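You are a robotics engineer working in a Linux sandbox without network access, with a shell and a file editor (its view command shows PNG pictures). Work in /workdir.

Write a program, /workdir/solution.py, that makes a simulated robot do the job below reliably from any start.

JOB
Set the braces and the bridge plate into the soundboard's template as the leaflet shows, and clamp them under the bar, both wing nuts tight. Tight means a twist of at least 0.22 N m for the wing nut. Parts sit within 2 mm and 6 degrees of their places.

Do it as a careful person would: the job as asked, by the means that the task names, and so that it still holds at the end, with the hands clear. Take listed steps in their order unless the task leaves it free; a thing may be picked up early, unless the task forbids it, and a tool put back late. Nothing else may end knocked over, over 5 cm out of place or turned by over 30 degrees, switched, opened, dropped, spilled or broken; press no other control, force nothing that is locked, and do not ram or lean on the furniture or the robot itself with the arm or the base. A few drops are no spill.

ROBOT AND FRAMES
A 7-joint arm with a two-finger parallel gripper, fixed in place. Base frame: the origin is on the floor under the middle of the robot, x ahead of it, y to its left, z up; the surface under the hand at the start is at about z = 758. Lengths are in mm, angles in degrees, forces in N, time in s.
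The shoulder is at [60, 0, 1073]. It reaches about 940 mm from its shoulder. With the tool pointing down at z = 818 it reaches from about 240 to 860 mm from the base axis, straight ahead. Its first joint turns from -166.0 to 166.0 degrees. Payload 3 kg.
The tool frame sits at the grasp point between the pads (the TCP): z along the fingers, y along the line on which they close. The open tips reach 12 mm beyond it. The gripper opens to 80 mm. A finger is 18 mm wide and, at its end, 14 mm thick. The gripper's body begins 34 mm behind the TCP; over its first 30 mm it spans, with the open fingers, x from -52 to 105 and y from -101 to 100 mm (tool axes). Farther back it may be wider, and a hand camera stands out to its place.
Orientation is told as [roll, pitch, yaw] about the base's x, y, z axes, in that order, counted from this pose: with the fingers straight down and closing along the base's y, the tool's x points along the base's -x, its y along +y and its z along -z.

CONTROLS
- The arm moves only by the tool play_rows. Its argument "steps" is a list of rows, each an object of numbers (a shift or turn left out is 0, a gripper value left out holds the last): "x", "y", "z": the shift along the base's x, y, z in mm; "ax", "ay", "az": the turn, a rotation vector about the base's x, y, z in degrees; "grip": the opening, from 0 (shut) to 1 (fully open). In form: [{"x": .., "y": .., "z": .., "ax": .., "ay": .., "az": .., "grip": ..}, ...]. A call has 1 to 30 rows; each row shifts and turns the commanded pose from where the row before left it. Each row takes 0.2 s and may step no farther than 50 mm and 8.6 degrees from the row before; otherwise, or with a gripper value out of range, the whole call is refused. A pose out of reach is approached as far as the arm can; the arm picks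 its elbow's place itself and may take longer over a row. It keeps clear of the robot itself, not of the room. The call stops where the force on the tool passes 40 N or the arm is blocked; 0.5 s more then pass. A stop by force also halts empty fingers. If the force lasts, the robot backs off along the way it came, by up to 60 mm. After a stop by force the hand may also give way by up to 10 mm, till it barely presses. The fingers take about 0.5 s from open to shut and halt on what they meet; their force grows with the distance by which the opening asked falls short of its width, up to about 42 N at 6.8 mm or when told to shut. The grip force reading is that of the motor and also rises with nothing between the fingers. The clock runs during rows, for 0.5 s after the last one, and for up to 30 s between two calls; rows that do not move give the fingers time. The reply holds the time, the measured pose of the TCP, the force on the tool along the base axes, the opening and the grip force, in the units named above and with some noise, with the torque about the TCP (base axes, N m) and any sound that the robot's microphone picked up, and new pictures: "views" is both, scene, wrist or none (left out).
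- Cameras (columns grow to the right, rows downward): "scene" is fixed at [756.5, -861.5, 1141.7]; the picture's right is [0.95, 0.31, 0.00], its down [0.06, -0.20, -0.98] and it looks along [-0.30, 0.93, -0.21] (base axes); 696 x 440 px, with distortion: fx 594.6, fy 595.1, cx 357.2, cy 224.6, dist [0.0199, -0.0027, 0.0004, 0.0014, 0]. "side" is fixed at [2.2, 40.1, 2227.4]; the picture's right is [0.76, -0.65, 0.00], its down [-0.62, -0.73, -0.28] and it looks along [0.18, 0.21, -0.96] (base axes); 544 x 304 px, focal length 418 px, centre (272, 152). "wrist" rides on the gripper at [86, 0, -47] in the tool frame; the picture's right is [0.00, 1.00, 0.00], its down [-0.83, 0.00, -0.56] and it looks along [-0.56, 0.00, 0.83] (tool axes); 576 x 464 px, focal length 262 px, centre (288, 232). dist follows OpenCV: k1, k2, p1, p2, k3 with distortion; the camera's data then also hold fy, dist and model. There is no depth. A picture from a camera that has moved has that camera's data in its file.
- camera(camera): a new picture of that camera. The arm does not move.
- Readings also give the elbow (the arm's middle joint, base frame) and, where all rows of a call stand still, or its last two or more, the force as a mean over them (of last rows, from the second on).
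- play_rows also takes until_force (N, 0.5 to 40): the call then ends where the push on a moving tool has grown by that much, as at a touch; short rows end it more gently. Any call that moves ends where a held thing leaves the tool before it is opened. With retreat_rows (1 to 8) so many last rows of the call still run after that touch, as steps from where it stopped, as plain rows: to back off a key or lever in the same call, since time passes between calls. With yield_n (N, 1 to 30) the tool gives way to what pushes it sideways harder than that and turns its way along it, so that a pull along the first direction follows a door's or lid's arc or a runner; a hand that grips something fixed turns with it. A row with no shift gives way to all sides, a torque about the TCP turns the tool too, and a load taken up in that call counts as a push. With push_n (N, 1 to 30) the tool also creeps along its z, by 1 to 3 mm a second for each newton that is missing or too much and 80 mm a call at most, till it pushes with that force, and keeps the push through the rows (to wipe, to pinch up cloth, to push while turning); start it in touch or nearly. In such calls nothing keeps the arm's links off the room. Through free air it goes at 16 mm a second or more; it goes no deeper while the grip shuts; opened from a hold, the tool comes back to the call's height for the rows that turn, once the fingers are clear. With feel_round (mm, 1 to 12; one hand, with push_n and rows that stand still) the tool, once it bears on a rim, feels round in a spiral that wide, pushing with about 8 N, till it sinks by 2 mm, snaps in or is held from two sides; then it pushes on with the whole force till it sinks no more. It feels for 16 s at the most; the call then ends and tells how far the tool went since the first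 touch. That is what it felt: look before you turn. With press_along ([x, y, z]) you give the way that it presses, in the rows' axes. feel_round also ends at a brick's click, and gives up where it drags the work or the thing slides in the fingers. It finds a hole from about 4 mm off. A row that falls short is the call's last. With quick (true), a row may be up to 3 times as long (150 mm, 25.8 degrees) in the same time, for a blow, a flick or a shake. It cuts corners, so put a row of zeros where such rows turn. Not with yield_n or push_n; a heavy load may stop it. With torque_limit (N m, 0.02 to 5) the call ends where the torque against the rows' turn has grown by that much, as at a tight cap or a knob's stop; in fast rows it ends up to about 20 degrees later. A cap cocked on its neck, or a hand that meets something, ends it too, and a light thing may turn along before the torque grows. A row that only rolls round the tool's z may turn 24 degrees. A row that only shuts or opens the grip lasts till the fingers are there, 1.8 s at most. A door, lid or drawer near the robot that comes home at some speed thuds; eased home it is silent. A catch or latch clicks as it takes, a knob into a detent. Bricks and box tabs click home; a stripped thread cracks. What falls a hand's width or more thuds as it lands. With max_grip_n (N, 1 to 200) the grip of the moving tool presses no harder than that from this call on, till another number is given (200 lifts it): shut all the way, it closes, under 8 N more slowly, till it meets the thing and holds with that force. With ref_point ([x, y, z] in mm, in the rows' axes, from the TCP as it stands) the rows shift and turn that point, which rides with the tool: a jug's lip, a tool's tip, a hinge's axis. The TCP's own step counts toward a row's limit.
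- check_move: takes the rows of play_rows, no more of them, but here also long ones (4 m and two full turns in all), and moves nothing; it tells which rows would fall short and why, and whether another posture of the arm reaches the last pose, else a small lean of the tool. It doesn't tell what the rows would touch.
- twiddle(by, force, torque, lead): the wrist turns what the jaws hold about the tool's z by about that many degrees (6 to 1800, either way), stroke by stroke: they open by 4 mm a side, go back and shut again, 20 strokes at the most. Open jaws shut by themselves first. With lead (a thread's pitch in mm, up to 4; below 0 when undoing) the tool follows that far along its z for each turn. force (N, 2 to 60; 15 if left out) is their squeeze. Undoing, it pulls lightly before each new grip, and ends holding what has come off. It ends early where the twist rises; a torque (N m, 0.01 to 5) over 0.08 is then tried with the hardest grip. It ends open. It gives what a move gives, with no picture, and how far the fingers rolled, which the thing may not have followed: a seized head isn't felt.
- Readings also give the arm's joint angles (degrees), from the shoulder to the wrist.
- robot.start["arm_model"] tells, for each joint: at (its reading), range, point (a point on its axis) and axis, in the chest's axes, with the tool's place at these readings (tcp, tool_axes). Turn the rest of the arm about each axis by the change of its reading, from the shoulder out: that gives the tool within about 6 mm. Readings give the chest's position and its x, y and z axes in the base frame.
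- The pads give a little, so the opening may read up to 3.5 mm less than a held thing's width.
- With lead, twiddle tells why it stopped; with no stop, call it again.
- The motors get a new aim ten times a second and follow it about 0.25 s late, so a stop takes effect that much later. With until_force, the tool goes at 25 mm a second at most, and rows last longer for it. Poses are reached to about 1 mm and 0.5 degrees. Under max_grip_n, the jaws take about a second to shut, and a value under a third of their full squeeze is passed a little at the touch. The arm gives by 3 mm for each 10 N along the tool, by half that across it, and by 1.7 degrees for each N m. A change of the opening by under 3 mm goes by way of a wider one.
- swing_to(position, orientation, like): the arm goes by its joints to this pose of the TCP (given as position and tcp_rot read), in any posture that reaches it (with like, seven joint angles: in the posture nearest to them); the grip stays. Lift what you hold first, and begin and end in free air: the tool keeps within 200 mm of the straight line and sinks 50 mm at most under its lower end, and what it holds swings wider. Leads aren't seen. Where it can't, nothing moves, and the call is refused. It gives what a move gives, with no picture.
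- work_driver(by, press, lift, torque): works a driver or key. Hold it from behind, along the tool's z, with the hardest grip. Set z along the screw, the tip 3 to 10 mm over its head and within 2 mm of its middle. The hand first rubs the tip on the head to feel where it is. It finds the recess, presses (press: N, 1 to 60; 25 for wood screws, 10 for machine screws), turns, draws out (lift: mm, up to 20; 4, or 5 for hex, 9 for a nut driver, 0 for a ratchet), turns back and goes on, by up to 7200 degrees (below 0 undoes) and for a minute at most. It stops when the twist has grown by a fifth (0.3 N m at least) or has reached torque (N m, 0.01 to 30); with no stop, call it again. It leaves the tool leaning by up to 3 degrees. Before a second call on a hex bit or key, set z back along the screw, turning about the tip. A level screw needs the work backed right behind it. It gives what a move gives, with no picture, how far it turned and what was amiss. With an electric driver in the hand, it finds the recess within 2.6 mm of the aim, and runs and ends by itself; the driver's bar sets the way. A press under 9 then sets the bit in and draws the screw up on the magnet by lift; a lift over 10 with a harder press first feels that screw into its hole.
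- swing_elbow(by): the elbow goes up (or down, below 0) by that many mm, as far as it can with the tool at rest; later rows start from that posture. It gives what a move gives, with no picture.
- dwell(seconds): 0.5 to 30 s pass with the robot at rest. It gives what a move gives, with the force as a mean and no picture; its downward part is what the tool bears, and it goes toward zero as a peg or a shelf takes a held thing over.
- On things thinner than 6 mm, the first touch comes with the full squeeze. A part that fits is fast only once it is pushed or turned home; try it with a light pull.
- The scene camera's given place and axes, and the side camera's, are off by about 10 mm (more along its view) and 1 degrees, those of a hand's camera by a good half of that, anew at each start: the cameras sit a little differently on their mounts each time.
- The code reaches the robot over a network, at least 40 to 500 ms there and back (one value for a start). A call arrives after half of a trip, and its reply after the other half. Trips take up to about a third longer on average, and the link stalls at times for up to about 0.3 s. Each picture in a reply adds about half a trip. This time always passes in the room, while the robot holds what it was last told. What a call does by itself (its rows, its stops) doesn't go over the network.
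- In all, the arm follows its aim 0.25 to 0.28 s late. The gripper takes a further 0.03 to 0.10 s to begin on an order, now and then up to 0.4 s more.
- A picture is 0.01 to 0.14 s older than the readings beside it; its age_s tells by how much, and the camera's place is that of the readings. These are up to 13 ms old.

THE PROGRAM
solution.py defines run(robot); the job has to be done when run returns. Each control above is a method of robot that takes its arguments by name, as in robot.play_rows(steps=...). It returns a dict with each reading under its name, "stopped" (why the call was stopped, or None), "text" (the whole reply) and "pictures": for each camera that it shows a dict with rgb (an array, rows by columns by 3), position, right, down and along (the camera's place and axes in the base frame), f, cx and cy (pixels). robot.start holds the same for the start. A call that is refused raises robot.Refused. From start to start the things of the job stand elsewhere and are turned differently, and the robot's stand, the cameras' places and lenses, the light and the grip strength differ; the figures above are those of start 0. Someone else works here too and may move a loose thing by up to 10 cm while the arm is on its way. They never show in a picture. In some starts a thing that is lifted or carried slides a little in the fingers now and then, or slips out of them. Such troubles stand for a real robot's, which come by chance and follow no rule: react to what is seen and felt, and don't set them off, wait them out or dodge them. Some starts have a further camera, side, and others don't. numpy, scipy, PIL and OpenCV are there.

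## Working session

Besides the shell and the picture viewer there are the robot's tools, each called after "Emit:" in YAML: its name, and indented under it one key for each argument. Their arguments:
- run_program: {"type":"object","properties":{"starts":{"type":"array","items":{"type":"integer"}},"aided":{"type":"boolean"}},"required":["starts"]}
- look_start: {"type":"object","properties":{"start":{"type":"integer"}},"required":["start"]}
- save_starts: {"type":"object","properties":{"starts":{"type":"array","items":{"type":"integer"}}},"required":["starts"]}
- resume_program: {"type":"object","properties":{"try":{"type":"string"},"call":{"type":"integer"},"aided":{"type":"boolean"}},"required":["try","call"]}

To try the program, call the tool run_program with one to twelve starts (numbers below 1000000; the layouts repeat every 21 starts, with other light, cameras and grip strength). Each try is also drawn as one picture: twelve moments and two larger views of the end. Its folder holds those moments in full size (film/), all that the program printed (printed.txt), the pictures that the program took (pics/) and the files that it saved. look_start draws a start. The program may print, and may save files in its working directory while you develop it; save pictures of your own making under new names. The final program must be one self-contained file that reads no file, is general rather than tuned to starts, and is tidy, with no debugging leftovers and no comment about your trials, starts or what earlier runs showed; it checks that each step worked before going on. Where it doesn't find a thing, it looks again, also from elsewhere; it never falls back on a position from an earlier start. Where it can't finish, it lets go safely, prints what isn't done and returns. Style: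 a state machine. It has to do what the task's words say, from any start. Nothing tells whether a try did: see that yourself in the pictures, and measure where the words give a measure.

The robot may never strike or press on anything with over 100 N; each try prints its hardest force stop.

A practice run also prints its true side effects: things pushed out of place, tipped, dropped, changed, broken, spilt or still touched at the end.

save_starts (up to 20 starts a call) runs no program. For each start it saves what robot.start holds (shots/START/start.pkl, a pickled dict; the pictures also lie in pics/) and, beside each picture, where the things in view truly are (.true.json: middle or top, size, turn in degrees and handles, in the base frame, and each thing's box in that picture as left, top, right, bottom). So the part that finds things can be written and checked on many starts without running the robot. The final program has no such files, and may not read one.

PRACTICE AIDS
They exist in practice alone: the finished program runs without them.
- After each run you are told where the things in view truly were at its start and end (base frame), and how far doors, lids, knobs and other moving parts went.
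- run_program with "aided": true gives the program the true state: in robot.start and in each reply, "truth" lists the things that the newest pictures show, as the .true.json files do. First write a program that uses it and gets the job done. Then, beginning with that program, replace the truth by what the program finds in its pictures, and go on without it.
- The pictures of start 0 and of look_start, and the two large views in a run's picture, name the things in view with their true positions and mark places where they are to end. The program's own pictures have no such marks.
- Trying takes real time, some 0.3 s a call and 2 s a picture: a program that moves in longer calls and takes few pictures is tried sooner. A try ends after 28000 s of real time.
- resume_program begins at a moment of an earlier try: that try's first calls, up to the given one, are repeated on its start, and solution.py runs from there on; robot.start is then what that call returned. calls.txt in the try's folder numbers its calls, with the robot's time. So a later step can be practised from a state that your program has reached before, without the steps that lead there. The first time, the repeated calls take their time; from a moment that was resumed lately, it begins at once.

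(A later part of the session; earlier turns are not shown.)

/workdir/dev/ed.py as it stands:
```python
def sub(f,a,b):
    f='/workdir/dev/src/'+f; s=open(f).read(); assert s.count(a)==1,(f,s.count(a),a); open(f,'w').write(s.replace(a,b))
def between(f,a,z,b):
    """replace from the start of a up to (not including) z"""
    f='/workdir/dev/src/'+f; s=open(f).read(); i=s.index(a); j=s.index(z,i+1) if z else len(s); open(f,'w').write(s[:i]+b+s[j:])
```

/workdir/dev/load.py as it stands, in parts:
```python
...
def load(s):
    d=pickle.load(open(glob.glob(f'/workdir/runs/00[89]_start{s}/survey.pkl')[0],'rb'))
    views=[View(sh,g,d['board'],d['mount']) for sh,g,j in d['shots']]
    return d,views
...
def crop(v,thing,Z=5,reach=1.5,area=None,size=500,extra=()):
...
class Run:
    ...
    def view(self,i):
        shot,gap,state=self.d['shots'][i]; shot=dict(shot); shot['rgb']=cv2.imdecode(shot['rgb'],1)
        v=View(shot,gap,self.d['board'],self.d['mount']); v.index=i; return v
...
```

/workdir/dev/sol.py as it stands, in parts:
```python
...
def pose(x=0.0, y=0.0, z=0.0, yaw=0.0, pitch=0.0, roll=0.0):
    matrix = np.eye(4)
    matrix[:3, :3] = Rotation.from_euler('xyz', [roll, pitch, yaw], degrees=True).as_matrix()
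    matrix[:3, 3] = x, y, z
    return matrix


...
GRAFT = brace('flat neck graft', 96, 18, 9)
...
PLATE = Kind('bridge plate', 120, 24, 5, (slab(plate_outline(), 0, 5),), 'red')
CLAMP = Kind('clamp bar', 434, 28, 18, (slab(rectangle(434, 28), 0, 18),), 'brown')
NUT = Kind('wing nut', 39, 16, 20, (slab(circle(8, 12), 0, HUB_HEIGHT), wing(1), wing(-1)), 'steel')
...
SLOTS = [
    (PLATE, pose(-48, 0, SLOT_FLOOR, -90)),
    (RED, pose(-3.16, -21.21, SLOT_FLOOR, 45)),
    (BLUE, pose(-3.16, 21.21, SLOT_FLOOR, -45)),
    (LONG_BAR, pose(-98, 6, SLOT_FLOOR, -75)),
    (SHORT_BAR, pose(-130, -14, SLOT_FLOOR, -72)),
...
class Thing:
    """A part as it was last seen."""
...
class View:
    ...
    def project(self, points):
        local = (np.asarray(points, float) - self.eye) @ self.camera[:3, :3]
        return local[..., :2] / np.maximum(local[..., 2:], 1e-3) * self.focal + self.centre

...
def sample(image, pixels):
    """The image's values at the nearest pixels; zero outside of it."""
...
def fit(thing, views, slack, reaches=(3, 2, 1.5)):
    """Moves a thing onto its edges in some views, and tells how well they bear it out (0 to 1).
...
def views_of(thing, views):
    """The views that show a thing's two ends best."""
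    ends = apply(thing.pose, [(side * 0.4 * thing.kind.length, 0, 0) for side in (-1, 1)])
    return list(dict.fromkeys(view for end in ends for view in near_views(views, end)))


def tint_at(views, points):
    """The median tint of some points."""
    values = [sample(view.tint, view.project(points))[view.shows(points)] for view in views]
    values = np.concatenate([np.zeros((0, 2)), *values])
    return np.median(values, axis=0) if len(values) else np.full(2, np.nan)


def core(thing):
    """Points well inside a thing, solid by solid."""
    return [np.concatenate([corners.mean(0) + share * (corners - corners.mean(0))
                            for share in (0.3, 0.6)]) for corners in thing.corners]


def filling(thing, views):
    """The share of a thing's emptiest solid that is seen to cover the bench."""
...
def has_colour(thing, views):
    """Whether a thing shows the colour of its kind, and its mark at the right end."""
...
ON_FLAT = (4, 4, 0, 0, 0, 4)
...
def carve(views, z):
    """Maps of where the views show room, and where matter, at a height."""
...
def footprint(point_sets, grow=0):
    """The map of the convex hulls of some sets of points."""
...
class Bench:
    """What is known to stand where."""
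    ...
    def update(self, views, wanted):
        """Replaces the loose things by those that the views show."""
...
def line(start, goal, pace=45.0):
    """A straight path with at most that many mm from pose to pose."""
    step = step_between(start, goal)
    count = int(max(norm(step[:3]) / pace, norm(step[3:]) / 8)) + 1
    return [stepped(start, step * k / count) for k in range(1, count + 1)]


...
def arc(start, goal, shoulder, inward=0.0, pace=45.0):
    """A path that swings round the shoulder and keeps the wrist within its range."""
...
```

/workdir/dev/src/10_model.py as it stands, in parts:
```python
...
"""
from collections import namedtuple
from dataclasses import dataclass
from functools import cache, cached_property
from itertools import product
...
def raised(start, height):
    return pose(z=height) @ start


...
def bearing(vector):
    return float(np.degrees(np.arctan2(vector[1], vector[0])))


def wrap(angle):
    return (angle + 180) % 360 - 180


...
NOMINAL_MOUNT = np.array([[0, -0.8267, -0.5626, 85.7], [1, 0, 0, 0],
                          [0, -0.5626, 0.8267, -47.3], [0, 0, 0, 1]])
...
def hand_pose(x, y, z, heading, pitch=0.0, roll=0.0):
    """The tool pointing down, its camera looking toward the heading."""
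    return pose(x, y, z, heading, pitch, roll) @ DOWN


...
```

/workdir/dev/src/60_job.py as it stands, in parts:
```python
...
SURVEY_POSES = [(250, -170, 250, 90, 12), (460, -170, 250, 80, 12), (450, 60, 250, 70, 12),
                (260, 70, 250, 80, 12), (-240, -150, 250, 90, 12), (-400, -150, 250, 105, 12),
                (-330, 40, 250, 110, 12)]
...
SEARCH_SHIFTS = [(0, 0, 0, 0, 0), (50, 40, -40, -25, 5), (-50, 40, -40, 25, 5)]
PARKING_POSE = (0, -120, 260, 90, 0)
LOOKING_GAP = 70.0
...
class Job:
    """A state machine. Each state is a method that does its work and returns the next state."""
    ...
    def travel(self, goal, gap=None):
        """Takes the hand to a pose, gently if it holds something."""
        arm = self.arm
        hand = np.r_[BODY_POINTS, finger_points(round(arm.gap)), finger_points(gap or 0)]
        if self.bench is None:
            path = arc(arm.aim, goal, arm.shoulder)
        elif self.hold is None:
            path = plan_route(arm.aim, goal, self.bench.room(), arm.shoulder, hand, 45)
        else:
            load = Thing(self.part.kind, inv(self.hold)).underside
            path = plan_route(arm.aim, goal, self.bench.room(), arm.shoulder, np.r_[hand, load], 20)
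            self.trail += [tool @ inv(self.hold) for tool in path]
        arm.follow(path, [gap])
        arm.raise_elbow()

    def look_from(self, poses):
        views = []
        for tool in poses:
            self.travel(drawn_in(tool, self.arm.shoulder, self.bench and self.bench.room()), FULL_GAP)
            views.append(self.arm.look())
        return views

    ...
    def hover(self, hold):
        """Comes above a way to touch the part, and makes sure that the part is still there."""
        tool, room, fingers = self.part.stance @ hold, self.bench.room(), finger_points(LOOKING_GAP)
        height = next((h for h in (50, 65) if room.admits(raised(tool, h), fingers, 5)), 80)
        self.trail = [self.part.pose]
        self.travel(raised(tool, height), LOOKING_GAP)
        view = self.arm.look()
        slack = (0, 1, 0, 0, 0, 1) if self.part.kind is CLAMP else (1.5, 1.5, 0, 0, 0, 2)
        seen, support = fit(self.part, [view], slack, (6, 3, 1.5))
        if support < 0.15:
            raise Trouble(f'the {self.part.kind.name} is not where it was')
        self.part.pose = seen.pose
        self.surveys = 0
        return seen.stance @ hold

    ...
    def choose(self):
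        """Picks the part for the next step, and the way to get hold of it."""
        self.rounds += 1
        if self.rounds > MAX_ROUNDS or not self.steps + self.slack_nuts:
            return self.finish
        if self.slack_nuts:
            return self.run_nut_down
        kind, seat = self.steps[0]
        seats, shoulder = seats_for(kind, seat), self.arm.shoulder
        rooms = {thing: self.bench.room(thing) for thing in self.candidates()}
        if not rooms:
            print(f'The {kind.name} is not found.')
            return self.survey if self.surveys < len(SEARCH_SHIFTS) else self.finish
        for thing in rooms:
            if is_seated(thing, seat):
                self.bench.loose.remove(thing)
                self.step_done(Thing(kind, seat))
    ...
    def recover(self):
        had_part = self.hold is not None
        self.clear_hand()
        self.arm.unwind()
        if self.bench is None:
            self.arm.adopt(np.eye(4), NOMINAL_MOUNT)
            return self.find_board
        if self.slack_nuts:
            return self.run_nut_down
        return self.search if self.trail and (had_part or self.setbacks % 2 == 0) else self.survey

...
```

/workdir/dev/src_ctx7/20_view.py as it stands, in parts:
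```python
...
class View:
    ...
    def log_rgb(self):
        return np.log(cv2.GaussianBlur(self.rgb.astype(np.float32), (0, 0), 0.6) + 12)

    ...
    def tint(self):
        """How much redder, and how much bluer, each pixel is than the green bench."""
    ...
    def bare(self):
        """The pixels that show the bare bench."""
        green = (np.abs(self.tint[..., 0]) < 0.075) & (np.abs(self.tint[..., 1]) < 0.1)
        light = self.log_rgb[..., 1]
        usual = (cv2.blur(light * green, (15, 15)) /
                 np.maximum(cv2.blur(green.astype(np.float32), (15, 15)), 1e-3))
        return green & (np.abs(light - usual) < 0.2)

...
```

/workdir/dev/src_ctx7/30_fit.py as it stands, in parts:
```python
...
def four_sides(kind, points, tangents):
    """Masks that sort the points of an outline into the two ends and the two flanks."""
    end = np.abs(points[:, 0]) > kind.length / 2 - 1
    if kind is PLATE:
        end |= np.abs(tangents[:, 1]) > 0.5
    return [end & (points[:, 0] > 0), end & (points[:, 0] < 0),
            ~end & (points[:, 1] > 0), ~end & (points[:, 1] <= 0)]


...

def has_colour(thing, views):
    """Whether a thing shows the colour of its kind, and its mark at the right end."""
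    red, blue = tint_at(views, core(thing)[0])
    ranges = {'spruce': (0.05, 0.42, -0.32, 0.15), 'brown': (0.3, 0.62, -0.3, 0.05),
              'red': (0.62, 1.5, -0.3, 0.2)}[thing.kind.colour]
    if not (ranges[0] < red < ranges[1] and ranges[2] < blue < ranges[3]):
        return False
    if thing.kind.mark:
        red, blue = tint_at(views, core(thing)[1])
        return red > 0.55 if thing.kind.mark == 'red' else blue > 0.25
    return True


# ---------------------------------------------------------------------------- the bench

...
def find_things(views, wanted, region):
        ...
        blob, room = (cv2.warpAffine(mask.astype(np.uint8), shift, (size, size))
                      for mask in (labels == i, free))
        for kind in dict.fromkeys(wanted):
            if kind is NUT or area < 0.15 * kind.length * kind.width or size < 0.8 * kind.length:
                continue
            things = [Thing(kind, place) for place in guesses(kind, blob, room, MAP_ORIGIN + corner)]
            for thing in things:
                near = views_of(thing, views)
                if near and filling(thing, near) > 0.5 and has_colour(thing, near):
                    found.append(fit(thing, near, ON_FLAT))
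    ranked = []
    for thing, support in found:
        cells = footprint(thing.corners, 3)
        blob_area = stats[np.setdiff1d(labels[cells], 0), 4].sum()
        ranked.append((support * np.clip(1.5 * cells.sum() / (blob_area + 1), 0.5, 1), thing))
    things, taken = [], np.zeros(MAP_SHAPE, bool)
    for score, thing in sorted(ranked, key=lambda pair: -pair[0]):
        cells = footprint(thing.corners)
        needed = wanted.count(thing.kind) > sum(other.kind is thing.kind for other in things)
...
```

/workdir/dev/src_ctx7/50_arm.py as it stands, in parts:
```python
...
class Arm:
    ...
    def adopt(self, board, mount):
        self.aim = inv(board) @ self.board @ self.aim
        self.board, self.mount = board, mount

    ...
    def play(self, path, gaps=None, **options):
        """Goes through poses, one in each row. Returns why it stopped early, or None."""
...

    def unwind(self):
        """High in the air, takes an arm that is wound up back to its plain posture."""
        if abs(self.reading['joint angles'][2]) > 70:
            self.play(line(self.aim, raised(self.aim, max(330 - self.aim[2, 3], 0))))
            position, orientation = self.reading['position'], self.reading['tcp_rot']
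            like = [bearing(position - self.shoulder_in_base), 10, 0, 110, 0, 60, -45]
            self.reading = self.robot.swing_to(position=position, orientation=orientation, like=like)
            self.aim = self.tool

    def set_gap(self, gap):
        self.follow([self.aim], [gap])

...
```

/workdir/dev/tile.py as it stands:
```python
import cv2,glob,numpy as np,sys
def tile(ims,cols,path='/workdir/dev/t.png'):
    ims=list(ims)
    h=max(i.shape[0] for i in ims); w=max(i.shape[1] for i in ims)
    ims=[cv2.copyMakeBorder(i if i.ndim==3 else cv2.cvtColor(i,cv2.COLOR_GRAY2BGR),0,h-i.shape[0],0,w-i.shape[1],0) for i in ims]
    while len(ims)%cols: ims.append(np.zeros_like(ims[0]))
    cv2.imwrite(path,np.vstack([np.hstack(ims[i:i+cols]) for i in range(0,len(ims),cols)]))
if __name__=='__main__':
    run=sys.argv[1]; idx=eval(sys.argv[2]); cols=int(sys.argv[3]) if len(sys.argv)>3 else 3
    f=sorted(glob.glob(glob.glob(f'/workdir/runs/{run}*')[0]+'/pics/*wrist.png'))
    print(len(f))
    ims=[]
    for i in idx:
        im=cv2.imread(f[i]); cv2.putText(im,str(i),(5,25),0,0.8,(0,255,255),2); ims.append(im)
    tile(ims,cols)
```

View /workdir/dev/t.png

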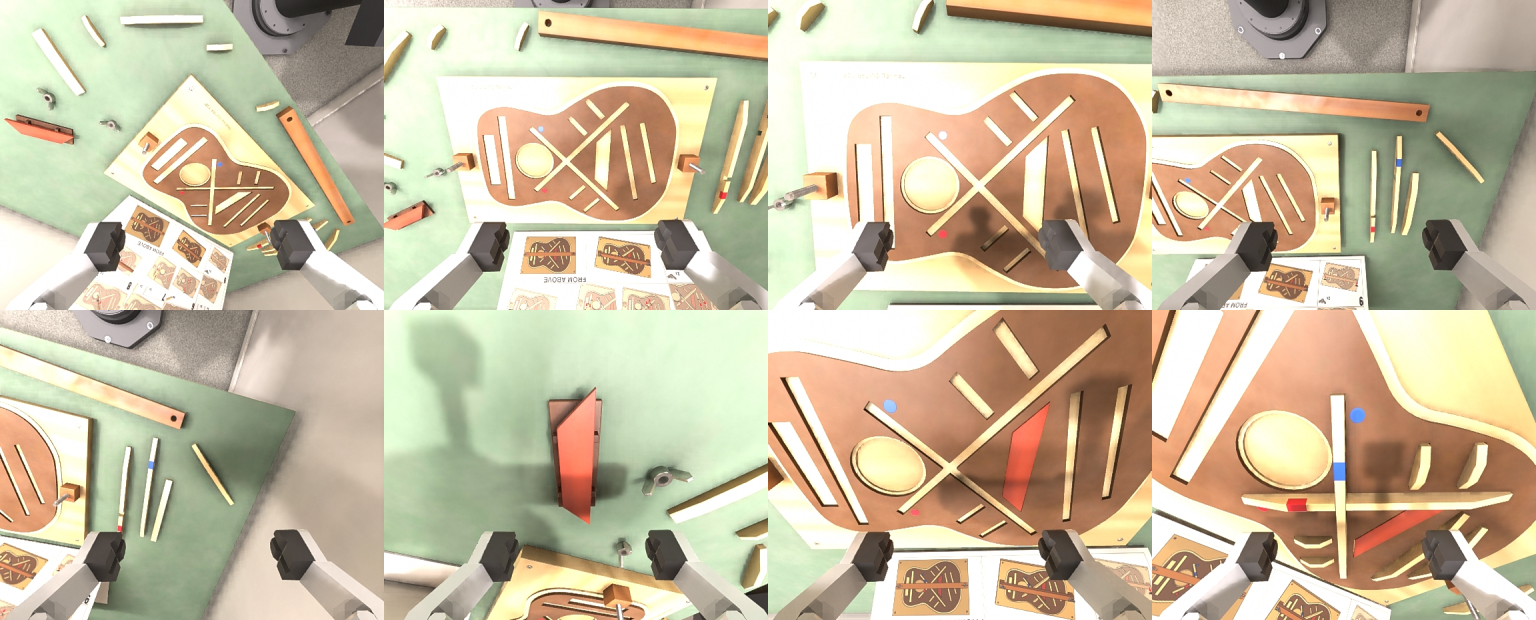

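```bash
cd /workdir/dev && cat > i.py <<'E'
from load import *
WANT=[k for k,_ in SLOTS]+[CLAMP,NUT,NUT]
for n,things in (('033_start30',[Thing(GRAFT,pose(427.6,2.5,0,94.3))]),('033_start27',[Thing(GRAFT,pose(385.1,-4,0,-25.3)),Thing(PLATE,pose(360.2,134.4,14,26)),Thing(CLAMP,pose(-159,-196,0,-5))])):
    R=Run(n); vs=[R.view(i) for i in range(1,13)]; B=Bench(vs)
    free,filled=carve(vs,3)
    for t in things:
        near=views_of(t,vs); c=footprint(t.corners)
        print(n,t.kind.name,'filling',round(filling(t,near),2),'tint',tint_at(near,core(t)[0]).round(2),has_colour(t,near),'fit',round(fit(t,near,ON_FLAT)[1],2),'filled',filled[c].mean().round(2),'free',free[c].mean().round(2),[v.index for v in near])
    cv2.imwrite(f'/tmp/{n}.png',(np.uint8(free)*100+np.uint8(filled)*255)[::-1])
cv2.imwrite('t.png',np.vstack([cv2.imread(f'/tmp/033_start{n}.png')[150:680] for n in (30,27)]))
E
python3 i.py
```

```text
033_start30 flat neck graft filling 0.4 tint [ 0.07 -0.03] True fit 0.96 filled 0.22 free 0.78 [8, 9, 7]
033_start27 flat neck graft filling 1.0 tint [0.09 0.16] False fit 0.95 filled 0.97 free 0.03 [8, 9, 7]
033_start27 bridge plate filling 1.0 tint [ 0.6  -0.08] False fit 0.75 filled 0.97 free 0.03 [9, 8, 5, 7]
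033_start27 clamp bar filling 1.0 tint [ 0.25 -0.1 ] False fit 0.96 filled 0.99 free 0.01 [11, 10, 3, 5, 1]
```

View /workdir/dev/t.png

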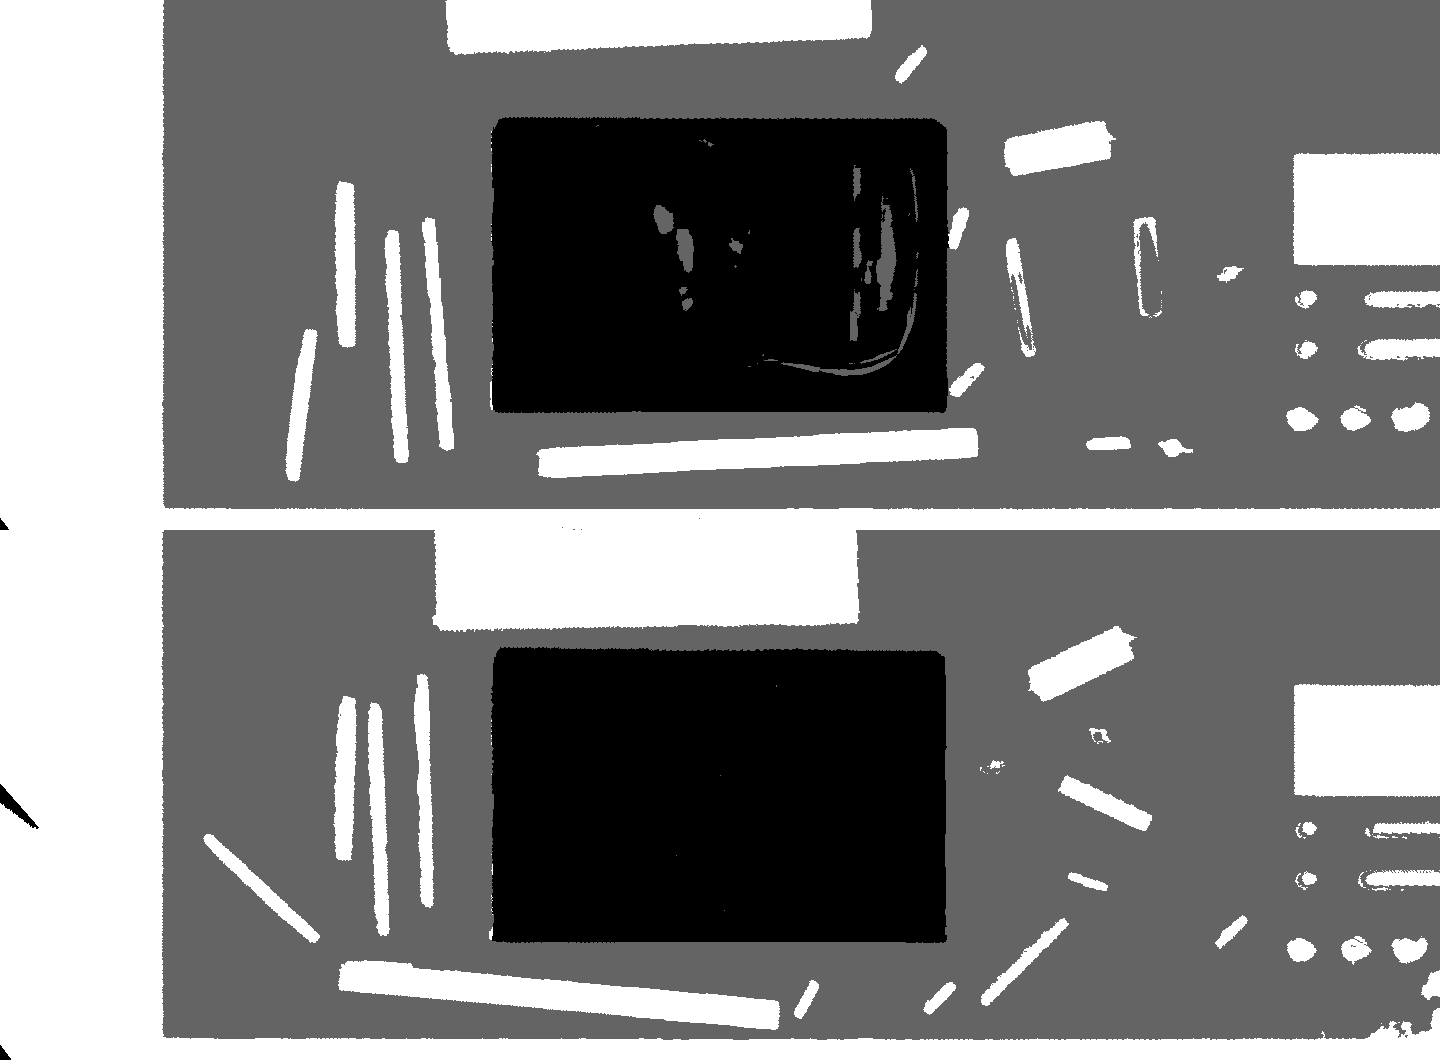

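```bash
cd /workdir && grep -h "take/hover wing" runs/0[23]*/log.txt | sed 's/.*\] \([0-9.]*\) pics.*/\1/' | sort -n | tr '\n' ' '; echo; grep "/hover" runs/0[23]*/log.txt | grep -v wing | sed 's/runs.\([0-9_a-z]*\).*hover \(......\).*\] \([0-9.]*\) pics \(.*\)/\3 \1 \2 \4/' | sort -n | head -24 | tr '\n' ';'; cd dev; python3 - <<'E'
from load import *
ims=[]
for n in ('033_start27','033_start29','033_start30','033_start21'):
    R=Run(n)
    for f in R.fits:
        if 'hover' in f[0] and 'wing' in f[1]:
            im=crop(R.view(f[5][0]),Thing(NUT,f[3]),size=330); cv2.putText(im,f'{n[4:]} {f[4]:.2f}',(5,20),0,0.6,(0,0,255),2); ims.append(im)
tile(ims,4)
R=Run('033_start27')
for i in (6,7,8,9):
    v=R.view(i); print(np.percentile(v.rgb[v.bare&v.open_area][:,0],[50,90,99,99.9]))
R=Run('033_start30'); t=Thing(GRAFT,pose(427.6,2.5,0,94.3))
for i in (7,8,9):
    v=R.view(i); print(np.median(sample(v.rgb,v.project(core(t)[0])),axis=0), np.median(v.rgb[v.bare],axis=0))
E
```

```text
0.14 0.19 0.21 0.3 0.32 0.33 0.33 0.36 0.4 0.43 0.44 0.44 0.47 0.5 0.51 0.52 0.55 0.55 0.56 0.59 0.59 0.61 0.65 0.66 0.67 0.68 0.7 0.7 0.72 0.72 0.72 0.77 
0.0 023_start4 finger [32];0.0 023_start7 finger [152];0.0 032_start5 wide s [90];0.0 033_start26 finger [37];0.17 030_start7 blue-m [23];0.18 023_start4 clamp  [66];0.2 020_start15 long t [105];0.2 020_start2 clamp  [80];0.22 021_start5 finger [69];0.23 020_start7 long t [32];0.23 023_start7 blue-m [101];0.23 028_start7 long t [22];0.26 020_start15 long t [140];0.26 020_start15 long t [152];0.26 020_start15 long t [70];0.26 020_start15 long t [82];0.27 023_start7 blue-m [117];0.27 023_start7 red-ma [206];0.28 020_start15 long t [164];0.31 020_start15 long t [117];0.35 028_start16 clamp  [59];0.36 023_start15 long t [30];0.36 023_start7 long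 t [120];0.37 020_start15 long t [32];[226. 246. 251. 252.]
[222. 241. 248. 250.]
[206. 238. 245. 249.]
[215. 244. 252. 253.]
[255. 246. 169.] [137. 148. 109.]
[255.  254.  184.5] [140. 151. 111.]
[255.  255.  194.5] [148. 160. 118.]
```

View /workdir/dev/t.png

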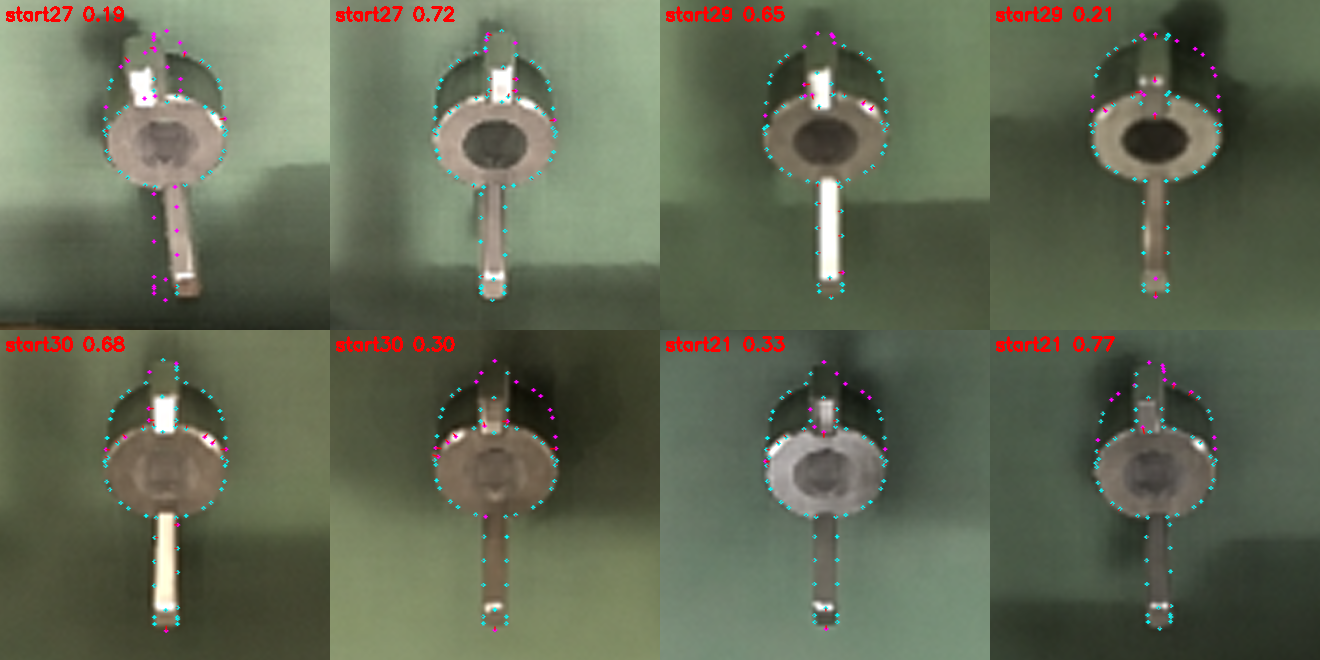

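```bash
cd /workdir && python3 - <<'E'
import sys; sys.path.insert(0,'dev')
from ed import *
sub('20_view.py','''        green = (np.abs(self.tint[..., 0]) < 0.075) & (np.abs(self.tint[..., 1]) < 0.1)
''','''        green = (np.abs(self.tint[..., 0]) < 0.075) & (np.abs(self.tint[..., 1]) < 0.1)
        green &= self.log_rgb[..., 0] < np.log(250 + 12)    # overexposed wood has the bench's tint
''')
sub('30_fit.py','''    end = np.abs(points[:, 0]) > kind.length / 2 - 1
''','''    end = np.abs(points[:, 0]) > (6 if kind is NUT else kind.length / 2 - 1)
''')
between('30_fit.py','def has_colour(thing, views):','# ---------------------------------------------------------------------------- the bench','''def has_colour(thing, views):
    red, blue = tint_at(views, core(thing)[0])
    ranges = {'spruce': (0.05, 0.42, -0.32, 0.2), 'brown': (0.22, 0.62, -0.3, 0.05),
              'red': (0.55, 1.5, -0.3, 0.2)}[thing.kind.colour]
    return ranges[0] < red < ranges[1] and ranges[2] < blue < ranges[3]


def has_mark(thing, views):
    """Whether a cross brace shows its mark at the right end."""
    red, blue = tint_at(views, core(thing)[1])
    return red > 0.5 if thing.kind.mark == 'red' else blue > 0.25


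''')
sub('30_fit.py','''                if near and filling(thing, near) > 0.5 and has_colour(thing, near):
                    found.append(fit(thing, near, ON_FLAT))
''','''                if near and filling(thing, near) > 0.5 and (not kind.mark or has_mark(thing, near)):
                    seen, support = fit(thing, near, ON_FLAT)
                    found.append((seen, support * (1 if has_colour(seen, near) else 0.5)))
''')
sub('60_job.py','''        if support < 0.15:
''','''        if support < 0.15 / (1 + self.setbacks):
''')
E
python3 dev/build.py log; grep -n "def has_mark" -A8 dev/src/30_fit.py | tail -4; awk '{gsub(/[\[\],]/,""); if ($1>615 && (NR%6==0 || $9<-160)) print}' runs/033_start26/joints.txt | head -42; python3 -c "
import pickle; print(pickle.load(open('shots/5/start.pkl','rb'))['arm_model']['range'])"
```

```text
128-
129-# ---------------------------------------------------------------------------- the bench
130-
131-MAP_ORIGIN, MAP_SHAPE = np.array([-720.0, -340.0]), (760, 1440)
618.2 inspect 11.4 -17.5 9.4 161.8 9.7 47.3 12.2 38.1 8.3 1399.6 356.6 118.5 913.6 0.6
634.6 take -121.7 -23.5 142.8 160.9 89.4 14.0 -151.4 198.2 134.1 1337.2 348.6 -0.3 757.1 85.5
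647.0 seat -132.3 -17.9 149.7 140.4 21.4 25.5 -91.1 203.5 95.5 1350.2 524.8 120.8 831.7 90.3
666.4 check_seated -136.5 -13.2 146.2 131.5 11.6 38.0 -88.7 193.0 65.0 1365.9 580.8 86.5 905.7 89.9
683.5 take -163.7 -31.3 130.0 150.8 72.8 24.8 -37.7 279.6 1.0 1313.4 308.0 -282.0 769.4 -62.7
696.2 carry -133.1 -26.0 125.5 160.2 79.3 20.9 -101.3 234.3 86.1 1335.0 340.4 -145.3 777.1 18.0
727.3 start_nut -111.6 -30.0 147.3 122.9 29.0 34.4 -155.0 181.9 187.3 1311.3 524.3 321.2 829.8 169.8
740.5 run_nut_down -85.4 -53.3 119.0 118.2 63.7 51.2 6.0 112.7 277.4 1230.5 524.9 322.8 811.3 -10.4
743.1 run_nut_down -106.4 -35.4 142.4 121.1 37.3 35.6 -160.2 175.7 212.1 1293.9 525.1 322.4 811.0 169.9
744.3 run_nut_down -106.4 -35.3 142.4 121.2 37.4 35.6 -160.2 174.7 211.0 1294.4 525.1 321.7 811.0 169.7
750.2 run_nut_down -106.0 -35.3 142.2 121.4 37.1 35.3 -160.3 172.5 214.2 1293.6 524.5 322.6 811.6 170.3
751.6 run_nut_down -105.9 -35.3 142.2 121.4 37.3 35.3 -159.9 171.2 216.0 1293.3 524.0 322.3 811.2 169.7
757.6 run_nut_down -105.8 -35.5 141.9 121.2 37.7 35.5 -160.8 172.4 213.2 1291.7 525.4 322.3 811.6 170.3
758.8 run_nut_down -105.7 -35.5 141.8 121.4 37.8 35.5 -160.6 172.4 213.2 1291.7 524.9 321.9 811.5 170.1
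762.3 run_nut_down -85.0 -54.2 118.2 118.2 64.9 52.3 4.9 109.9 284.7 1224.5 525.1 321.8 811.0 -10.1
764.7 run_nut_down -105.0 -35.9 141.1 121.0 38.1 36.0 -161.2 170.8 214.3 1291.9 525.3 322.8 811.8 170.6
766.1 run_nut_down -104.9 -35.9 141.0 121.1 38.2 36.1 -160.9 172.0 218.6 1292.3 525.3 322.1 811.8 170.1
772.5 run_nut_down -104.0 -36.3 140.2 121.0 39.9 36.5 -162.5 167.7 217.3 1289.4 524.2 323.6 811.7 170.6
773.8 run_nut_down -104.0 -36.3 140.0 121.1 40.1 36.5 -162.1 167.7 217.3 1289.4 524.3 322.2 811.5 170.0
779.8 run_nut_down -104.9 -36.1 140.8 120.8 39.0 36.4 -161.7 169.1 215.1 1292.8 526.2 322.9 812.1 170.4
781.3 run_nut_down -104.7 -36.1 140.6 120.9 39.1 36.5 -161.4 171.8 212.5 1290.7 525.3 321.8 811.7 169.9
785.3 run_nut_down -84.5 -54.8 117.6 118.2 65.7 52.9 4.9 105.7 284.8 1223.8 524.7 322.1 811.2 -10.4
787.6 run_nut_down -103.0 -36.8 138.9 120.8 40.8 37.2 -162.9 167.7 223.5 1286.5 525.3 322.2 812.8 170.4
788.8 run_nut_down -102.9 -36.8 138.7 120.9 40.9 37.3 -162.6 167.7 223.5 1286.5 525.1 321.9 812.9 170.0
795.1 run_nut_down -101.8 -37.4 137.9 121.1 42.3 36.9 -163.7 166.3 223.0 1289.4 524.1 322.1 811.4 170.4
796.5 run_nut_down -101.7 -37.5 137.8 121.0 42.4 37.0 -163.3 162.3 226.1 1287.0 524.4 322.0 811.5 169.9
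802.8 run_nut_down -101.0 -37.9 137.1 120.8 42.6 37.6 -163.7 160.1 224.2 1284.1 525.0 322.7 812.4 170.4
804.0 run_nut_down -101.2 -37.8 137.2 120.7 42.9 37.9 -163.7 162.7 225.4 1287.1 524.6 322.3 812.2 170.0
810.4 run_nut_down -83.0 -57.2 115.7 118.0 67.9 54.5 4.4 98.4 293.0 1215.5 525.3 322.0 811.4 -10.6
812.8 run_nut_down -99.2 -39.3 135.1 120.3 44.9 39.0 -165.2 156.6 232.9 1279.2 524.8 323.6 812.0 170.5
814.0 run_nut_down -99.0 -39.4 134.8 120.3 44.8 39.2 -164.7 154.5 232.6 1279.1 525.1 322.2 811.9 170.0
822.4 run_nut_down -99.1 -38.9 135.0 120.6 44.6 38.8 -164.9 156.4 232.6 1280.7 524.6 322.5 812.8 170.3
823.7 run_nut_down -99.1 -39.0 134.9 120.6 44.7 38.8 -164.5 156.4 232.6 1280.7 524.5 322.2 812.8 169.8
832.0 run_nut_down -99.1 -38.8 134.9 120.5 44.4 39.0 -164.7 157.4 230.5 1286.0 525.0 322.8 814.6 170.2
833.4 run_nut_down -99.1 -38.8 134.9 120.6 44.5 39.1 -164.6 157.4 230.5 1286.0 524.5 322.0 814.0 170.1
836.4 run_nut_down -93.4 -43.3 128.6 119.8 51.8 42.8 -127.3 142.2 249.9 1268.6 524.7 322.2 814.0 128.5
842.1 run_nut_down -91.6 -45.1 126.4 119.5 54.7 44.5 -111.5 132.2 261.4 1260.0 525.0 322.0 813.9 111.1
847.9 run_nut_down -91.0 -45.7 125.7 119.4 55.5 45.1 -106.3 130.3 257.6 1259.3 525.0 322.0 813.8 105.4
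853.7 run_nut_down -90.5 -46.2 125.2 119.3 55.8 45.5 -103.1 130.8 258.6 1257.0 524.9 322.0 813.8 102.2
859.6 run_nut_down -89.8 -46.9 124.4 119.3 56.6 45.8 -97.8 126.2 266.1 1257.4 524.9 322.1 813.9 96.5
871.5 take -162.5 -30.4 148.0 127.7 32.4 29.8 -124.2 279.7 23.6 1309.3 572.3 -158.7 804.6 84.6
879.7 take -154.6 -42.6 141.7 123.4 52.5 32.0 -134.5 319.4 65.6 1263.3 572.5 -158.9 755.0 81.8
[[-164.0, 164.0], [-99.0, 99.0], [-164.0, 164.0], [6.0, 174.0], [-164.0, 164.0], [-33.0, 179.0], [-209.0, 119.0]]
```

```bash
cd /workdir && python3 - <<'E'
import sys; sys.path.insert(0,'dev')
from ed import *
between('50_arm.py','    def unwind(self):','    def set_gap(','''    def unwind(self, place):
        """Takes an arm that is wound up back to its plain posture, at a place high in the air."""
        if abs(self.reading['joint angles'][2]) > 70:
            high = raised(self.aim, max(place[2, 3] - self.aim[2, 3], 0))
            self.play(line(self.aim, high) + arc(high, place, self.shoulder))
            position, orientation = self.reading['position'], self.reading['tcp_rot']
            like = [bearing(position - self.shoulder_in_base), 10, 0, 110, 0, 60, -45]
            with suppress(self.robot.Refused):
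                self.reading = self.robot.swing_to(position=position, orientation=orientation, like=like)
            self.aim = self.tool

''')
sub('10_model.py','from collections import namedtuple\n','from collections import namedtuple\nfrom contextlib import suppress\n')
sub('60_job.py','''        self.arm.unwind()
        if self.bench is None:
            self.arm.adopt(np.eye(4), NOMINAL_MOUNT)
            return self.find_board
''','''        if self.bench is None:
            self.arm.adopt(np.eye(4), NOMINAL_MOUNT)
            return self.find_board
        self.arm.unwind(hand_pose(*PARKING_POSE))
''')
sub('60_job.py','''        if self.slack_nuts:
            return self.run_nut_down
        kind, seat = self.steps[0]
''','''        self.arm.unwind(hand_pose(*PARKING_POSE))
        if self.slack_nuts:
            return self.run_nut_down
        kind, seat = self.steps[0]
''')
sub('60_job.py','PARKING_POSE = (0, -120, 260, 90, 0)','PARKING_POSE = (0, -60, 330, 90, 0)')
E
cat > dev/tail_s.py <<'E'
def _none(self): return None
def survey(self):
    vs=self.views+self.look_from([hand_pose(*n) for n in SURVEY_POSES])
    pickle.dump(dict(shots=_SHOTS,fits=_FITS,board=self.arm.board,mount=self.arm.mount,shoulder=self.arm.shoulder),open('log.pkl','wb'))
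    self.steps=[]
Job.survey=survey
E
python3 dev/build.py log s
cd dev; cat > j.py <<'E'
# j.py RUNPREFIX.. : survey check on logged runs against shots/ truth of the same layout; GAIN env = synthetic exposure
from load import *
import time,os
WANT=[k for k,_ in SLOTS]+[CLAMP,NUT,NUT]
G=float(os.environ.get('GAIN',1))
for d in sorted(sum((glob.glob(f'/workdir/runs/{p}*') for p in sys.argv[1:]),[])):
    n=d.split('/')[-1]; s=int(n.split('start')[1]); R=Run(n)
    idx=[i for i,x in enumerate(R.d['shots']) if x[2] in('calibrate','survey')][:12]
    vs=[R.view(i) for i in idx]
    for v in vs: v.rgb=np.clip(v.rgb*G,0,255).astype(np.uint8)
    t=time.time(); B=Bench(vs); B.update(vs,WANT); th=B.loose
    ref=pickle.load(open(f'/tmp/bench{s%21}.pkl','rb'))[4]; bad=[]
    for name,p in ref:
        x=min([x for x in th if x.kind.name==name],key=lambda x:norm(x.pose[:2,3]-p[:2,3]),default=None)
        if x is None or norm(x.pose[:3,3]-p[:3,3])>10: bad.append(('MISSING',name,p[:2,3].round(0).tolist())); continue
        e=x.pose[:2,3]-p[:2,3]; k=1 if x.kind.mark or x.kind is PLATE else 2; ey=wrap(k*(bearing(x.pose[:3,0])-bearing(p[:3,0])))/k
        if norm(e)>2.5 or abs(ey)>(10 if x.kind is NUT else 3): bad.append((name,e.round(1).tolist(),round(ey,1)))
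    print(n,f'{time.time()-t:.0f}s n',len(th),'mean',int(vs[0].rgb.mean()),'clutter',int((B.clutter&B.region)[:,:1270].sum()),bad,flush=True)
E
ls /tmp/bench*.pkl | wc -l; python3 j.py 033
```

```text
21
033_start21 17s n 14 mean 118 clutter 0 []
033_start26 12s n 14 mean 114 clutter 2107 []
033_start27 12s n 14 mean 196 clutter 0 []
033_start29 14s n 14 mean 144 clutter 513 []
033_start30 13s n 14 mean 123 clutter 0 []
```

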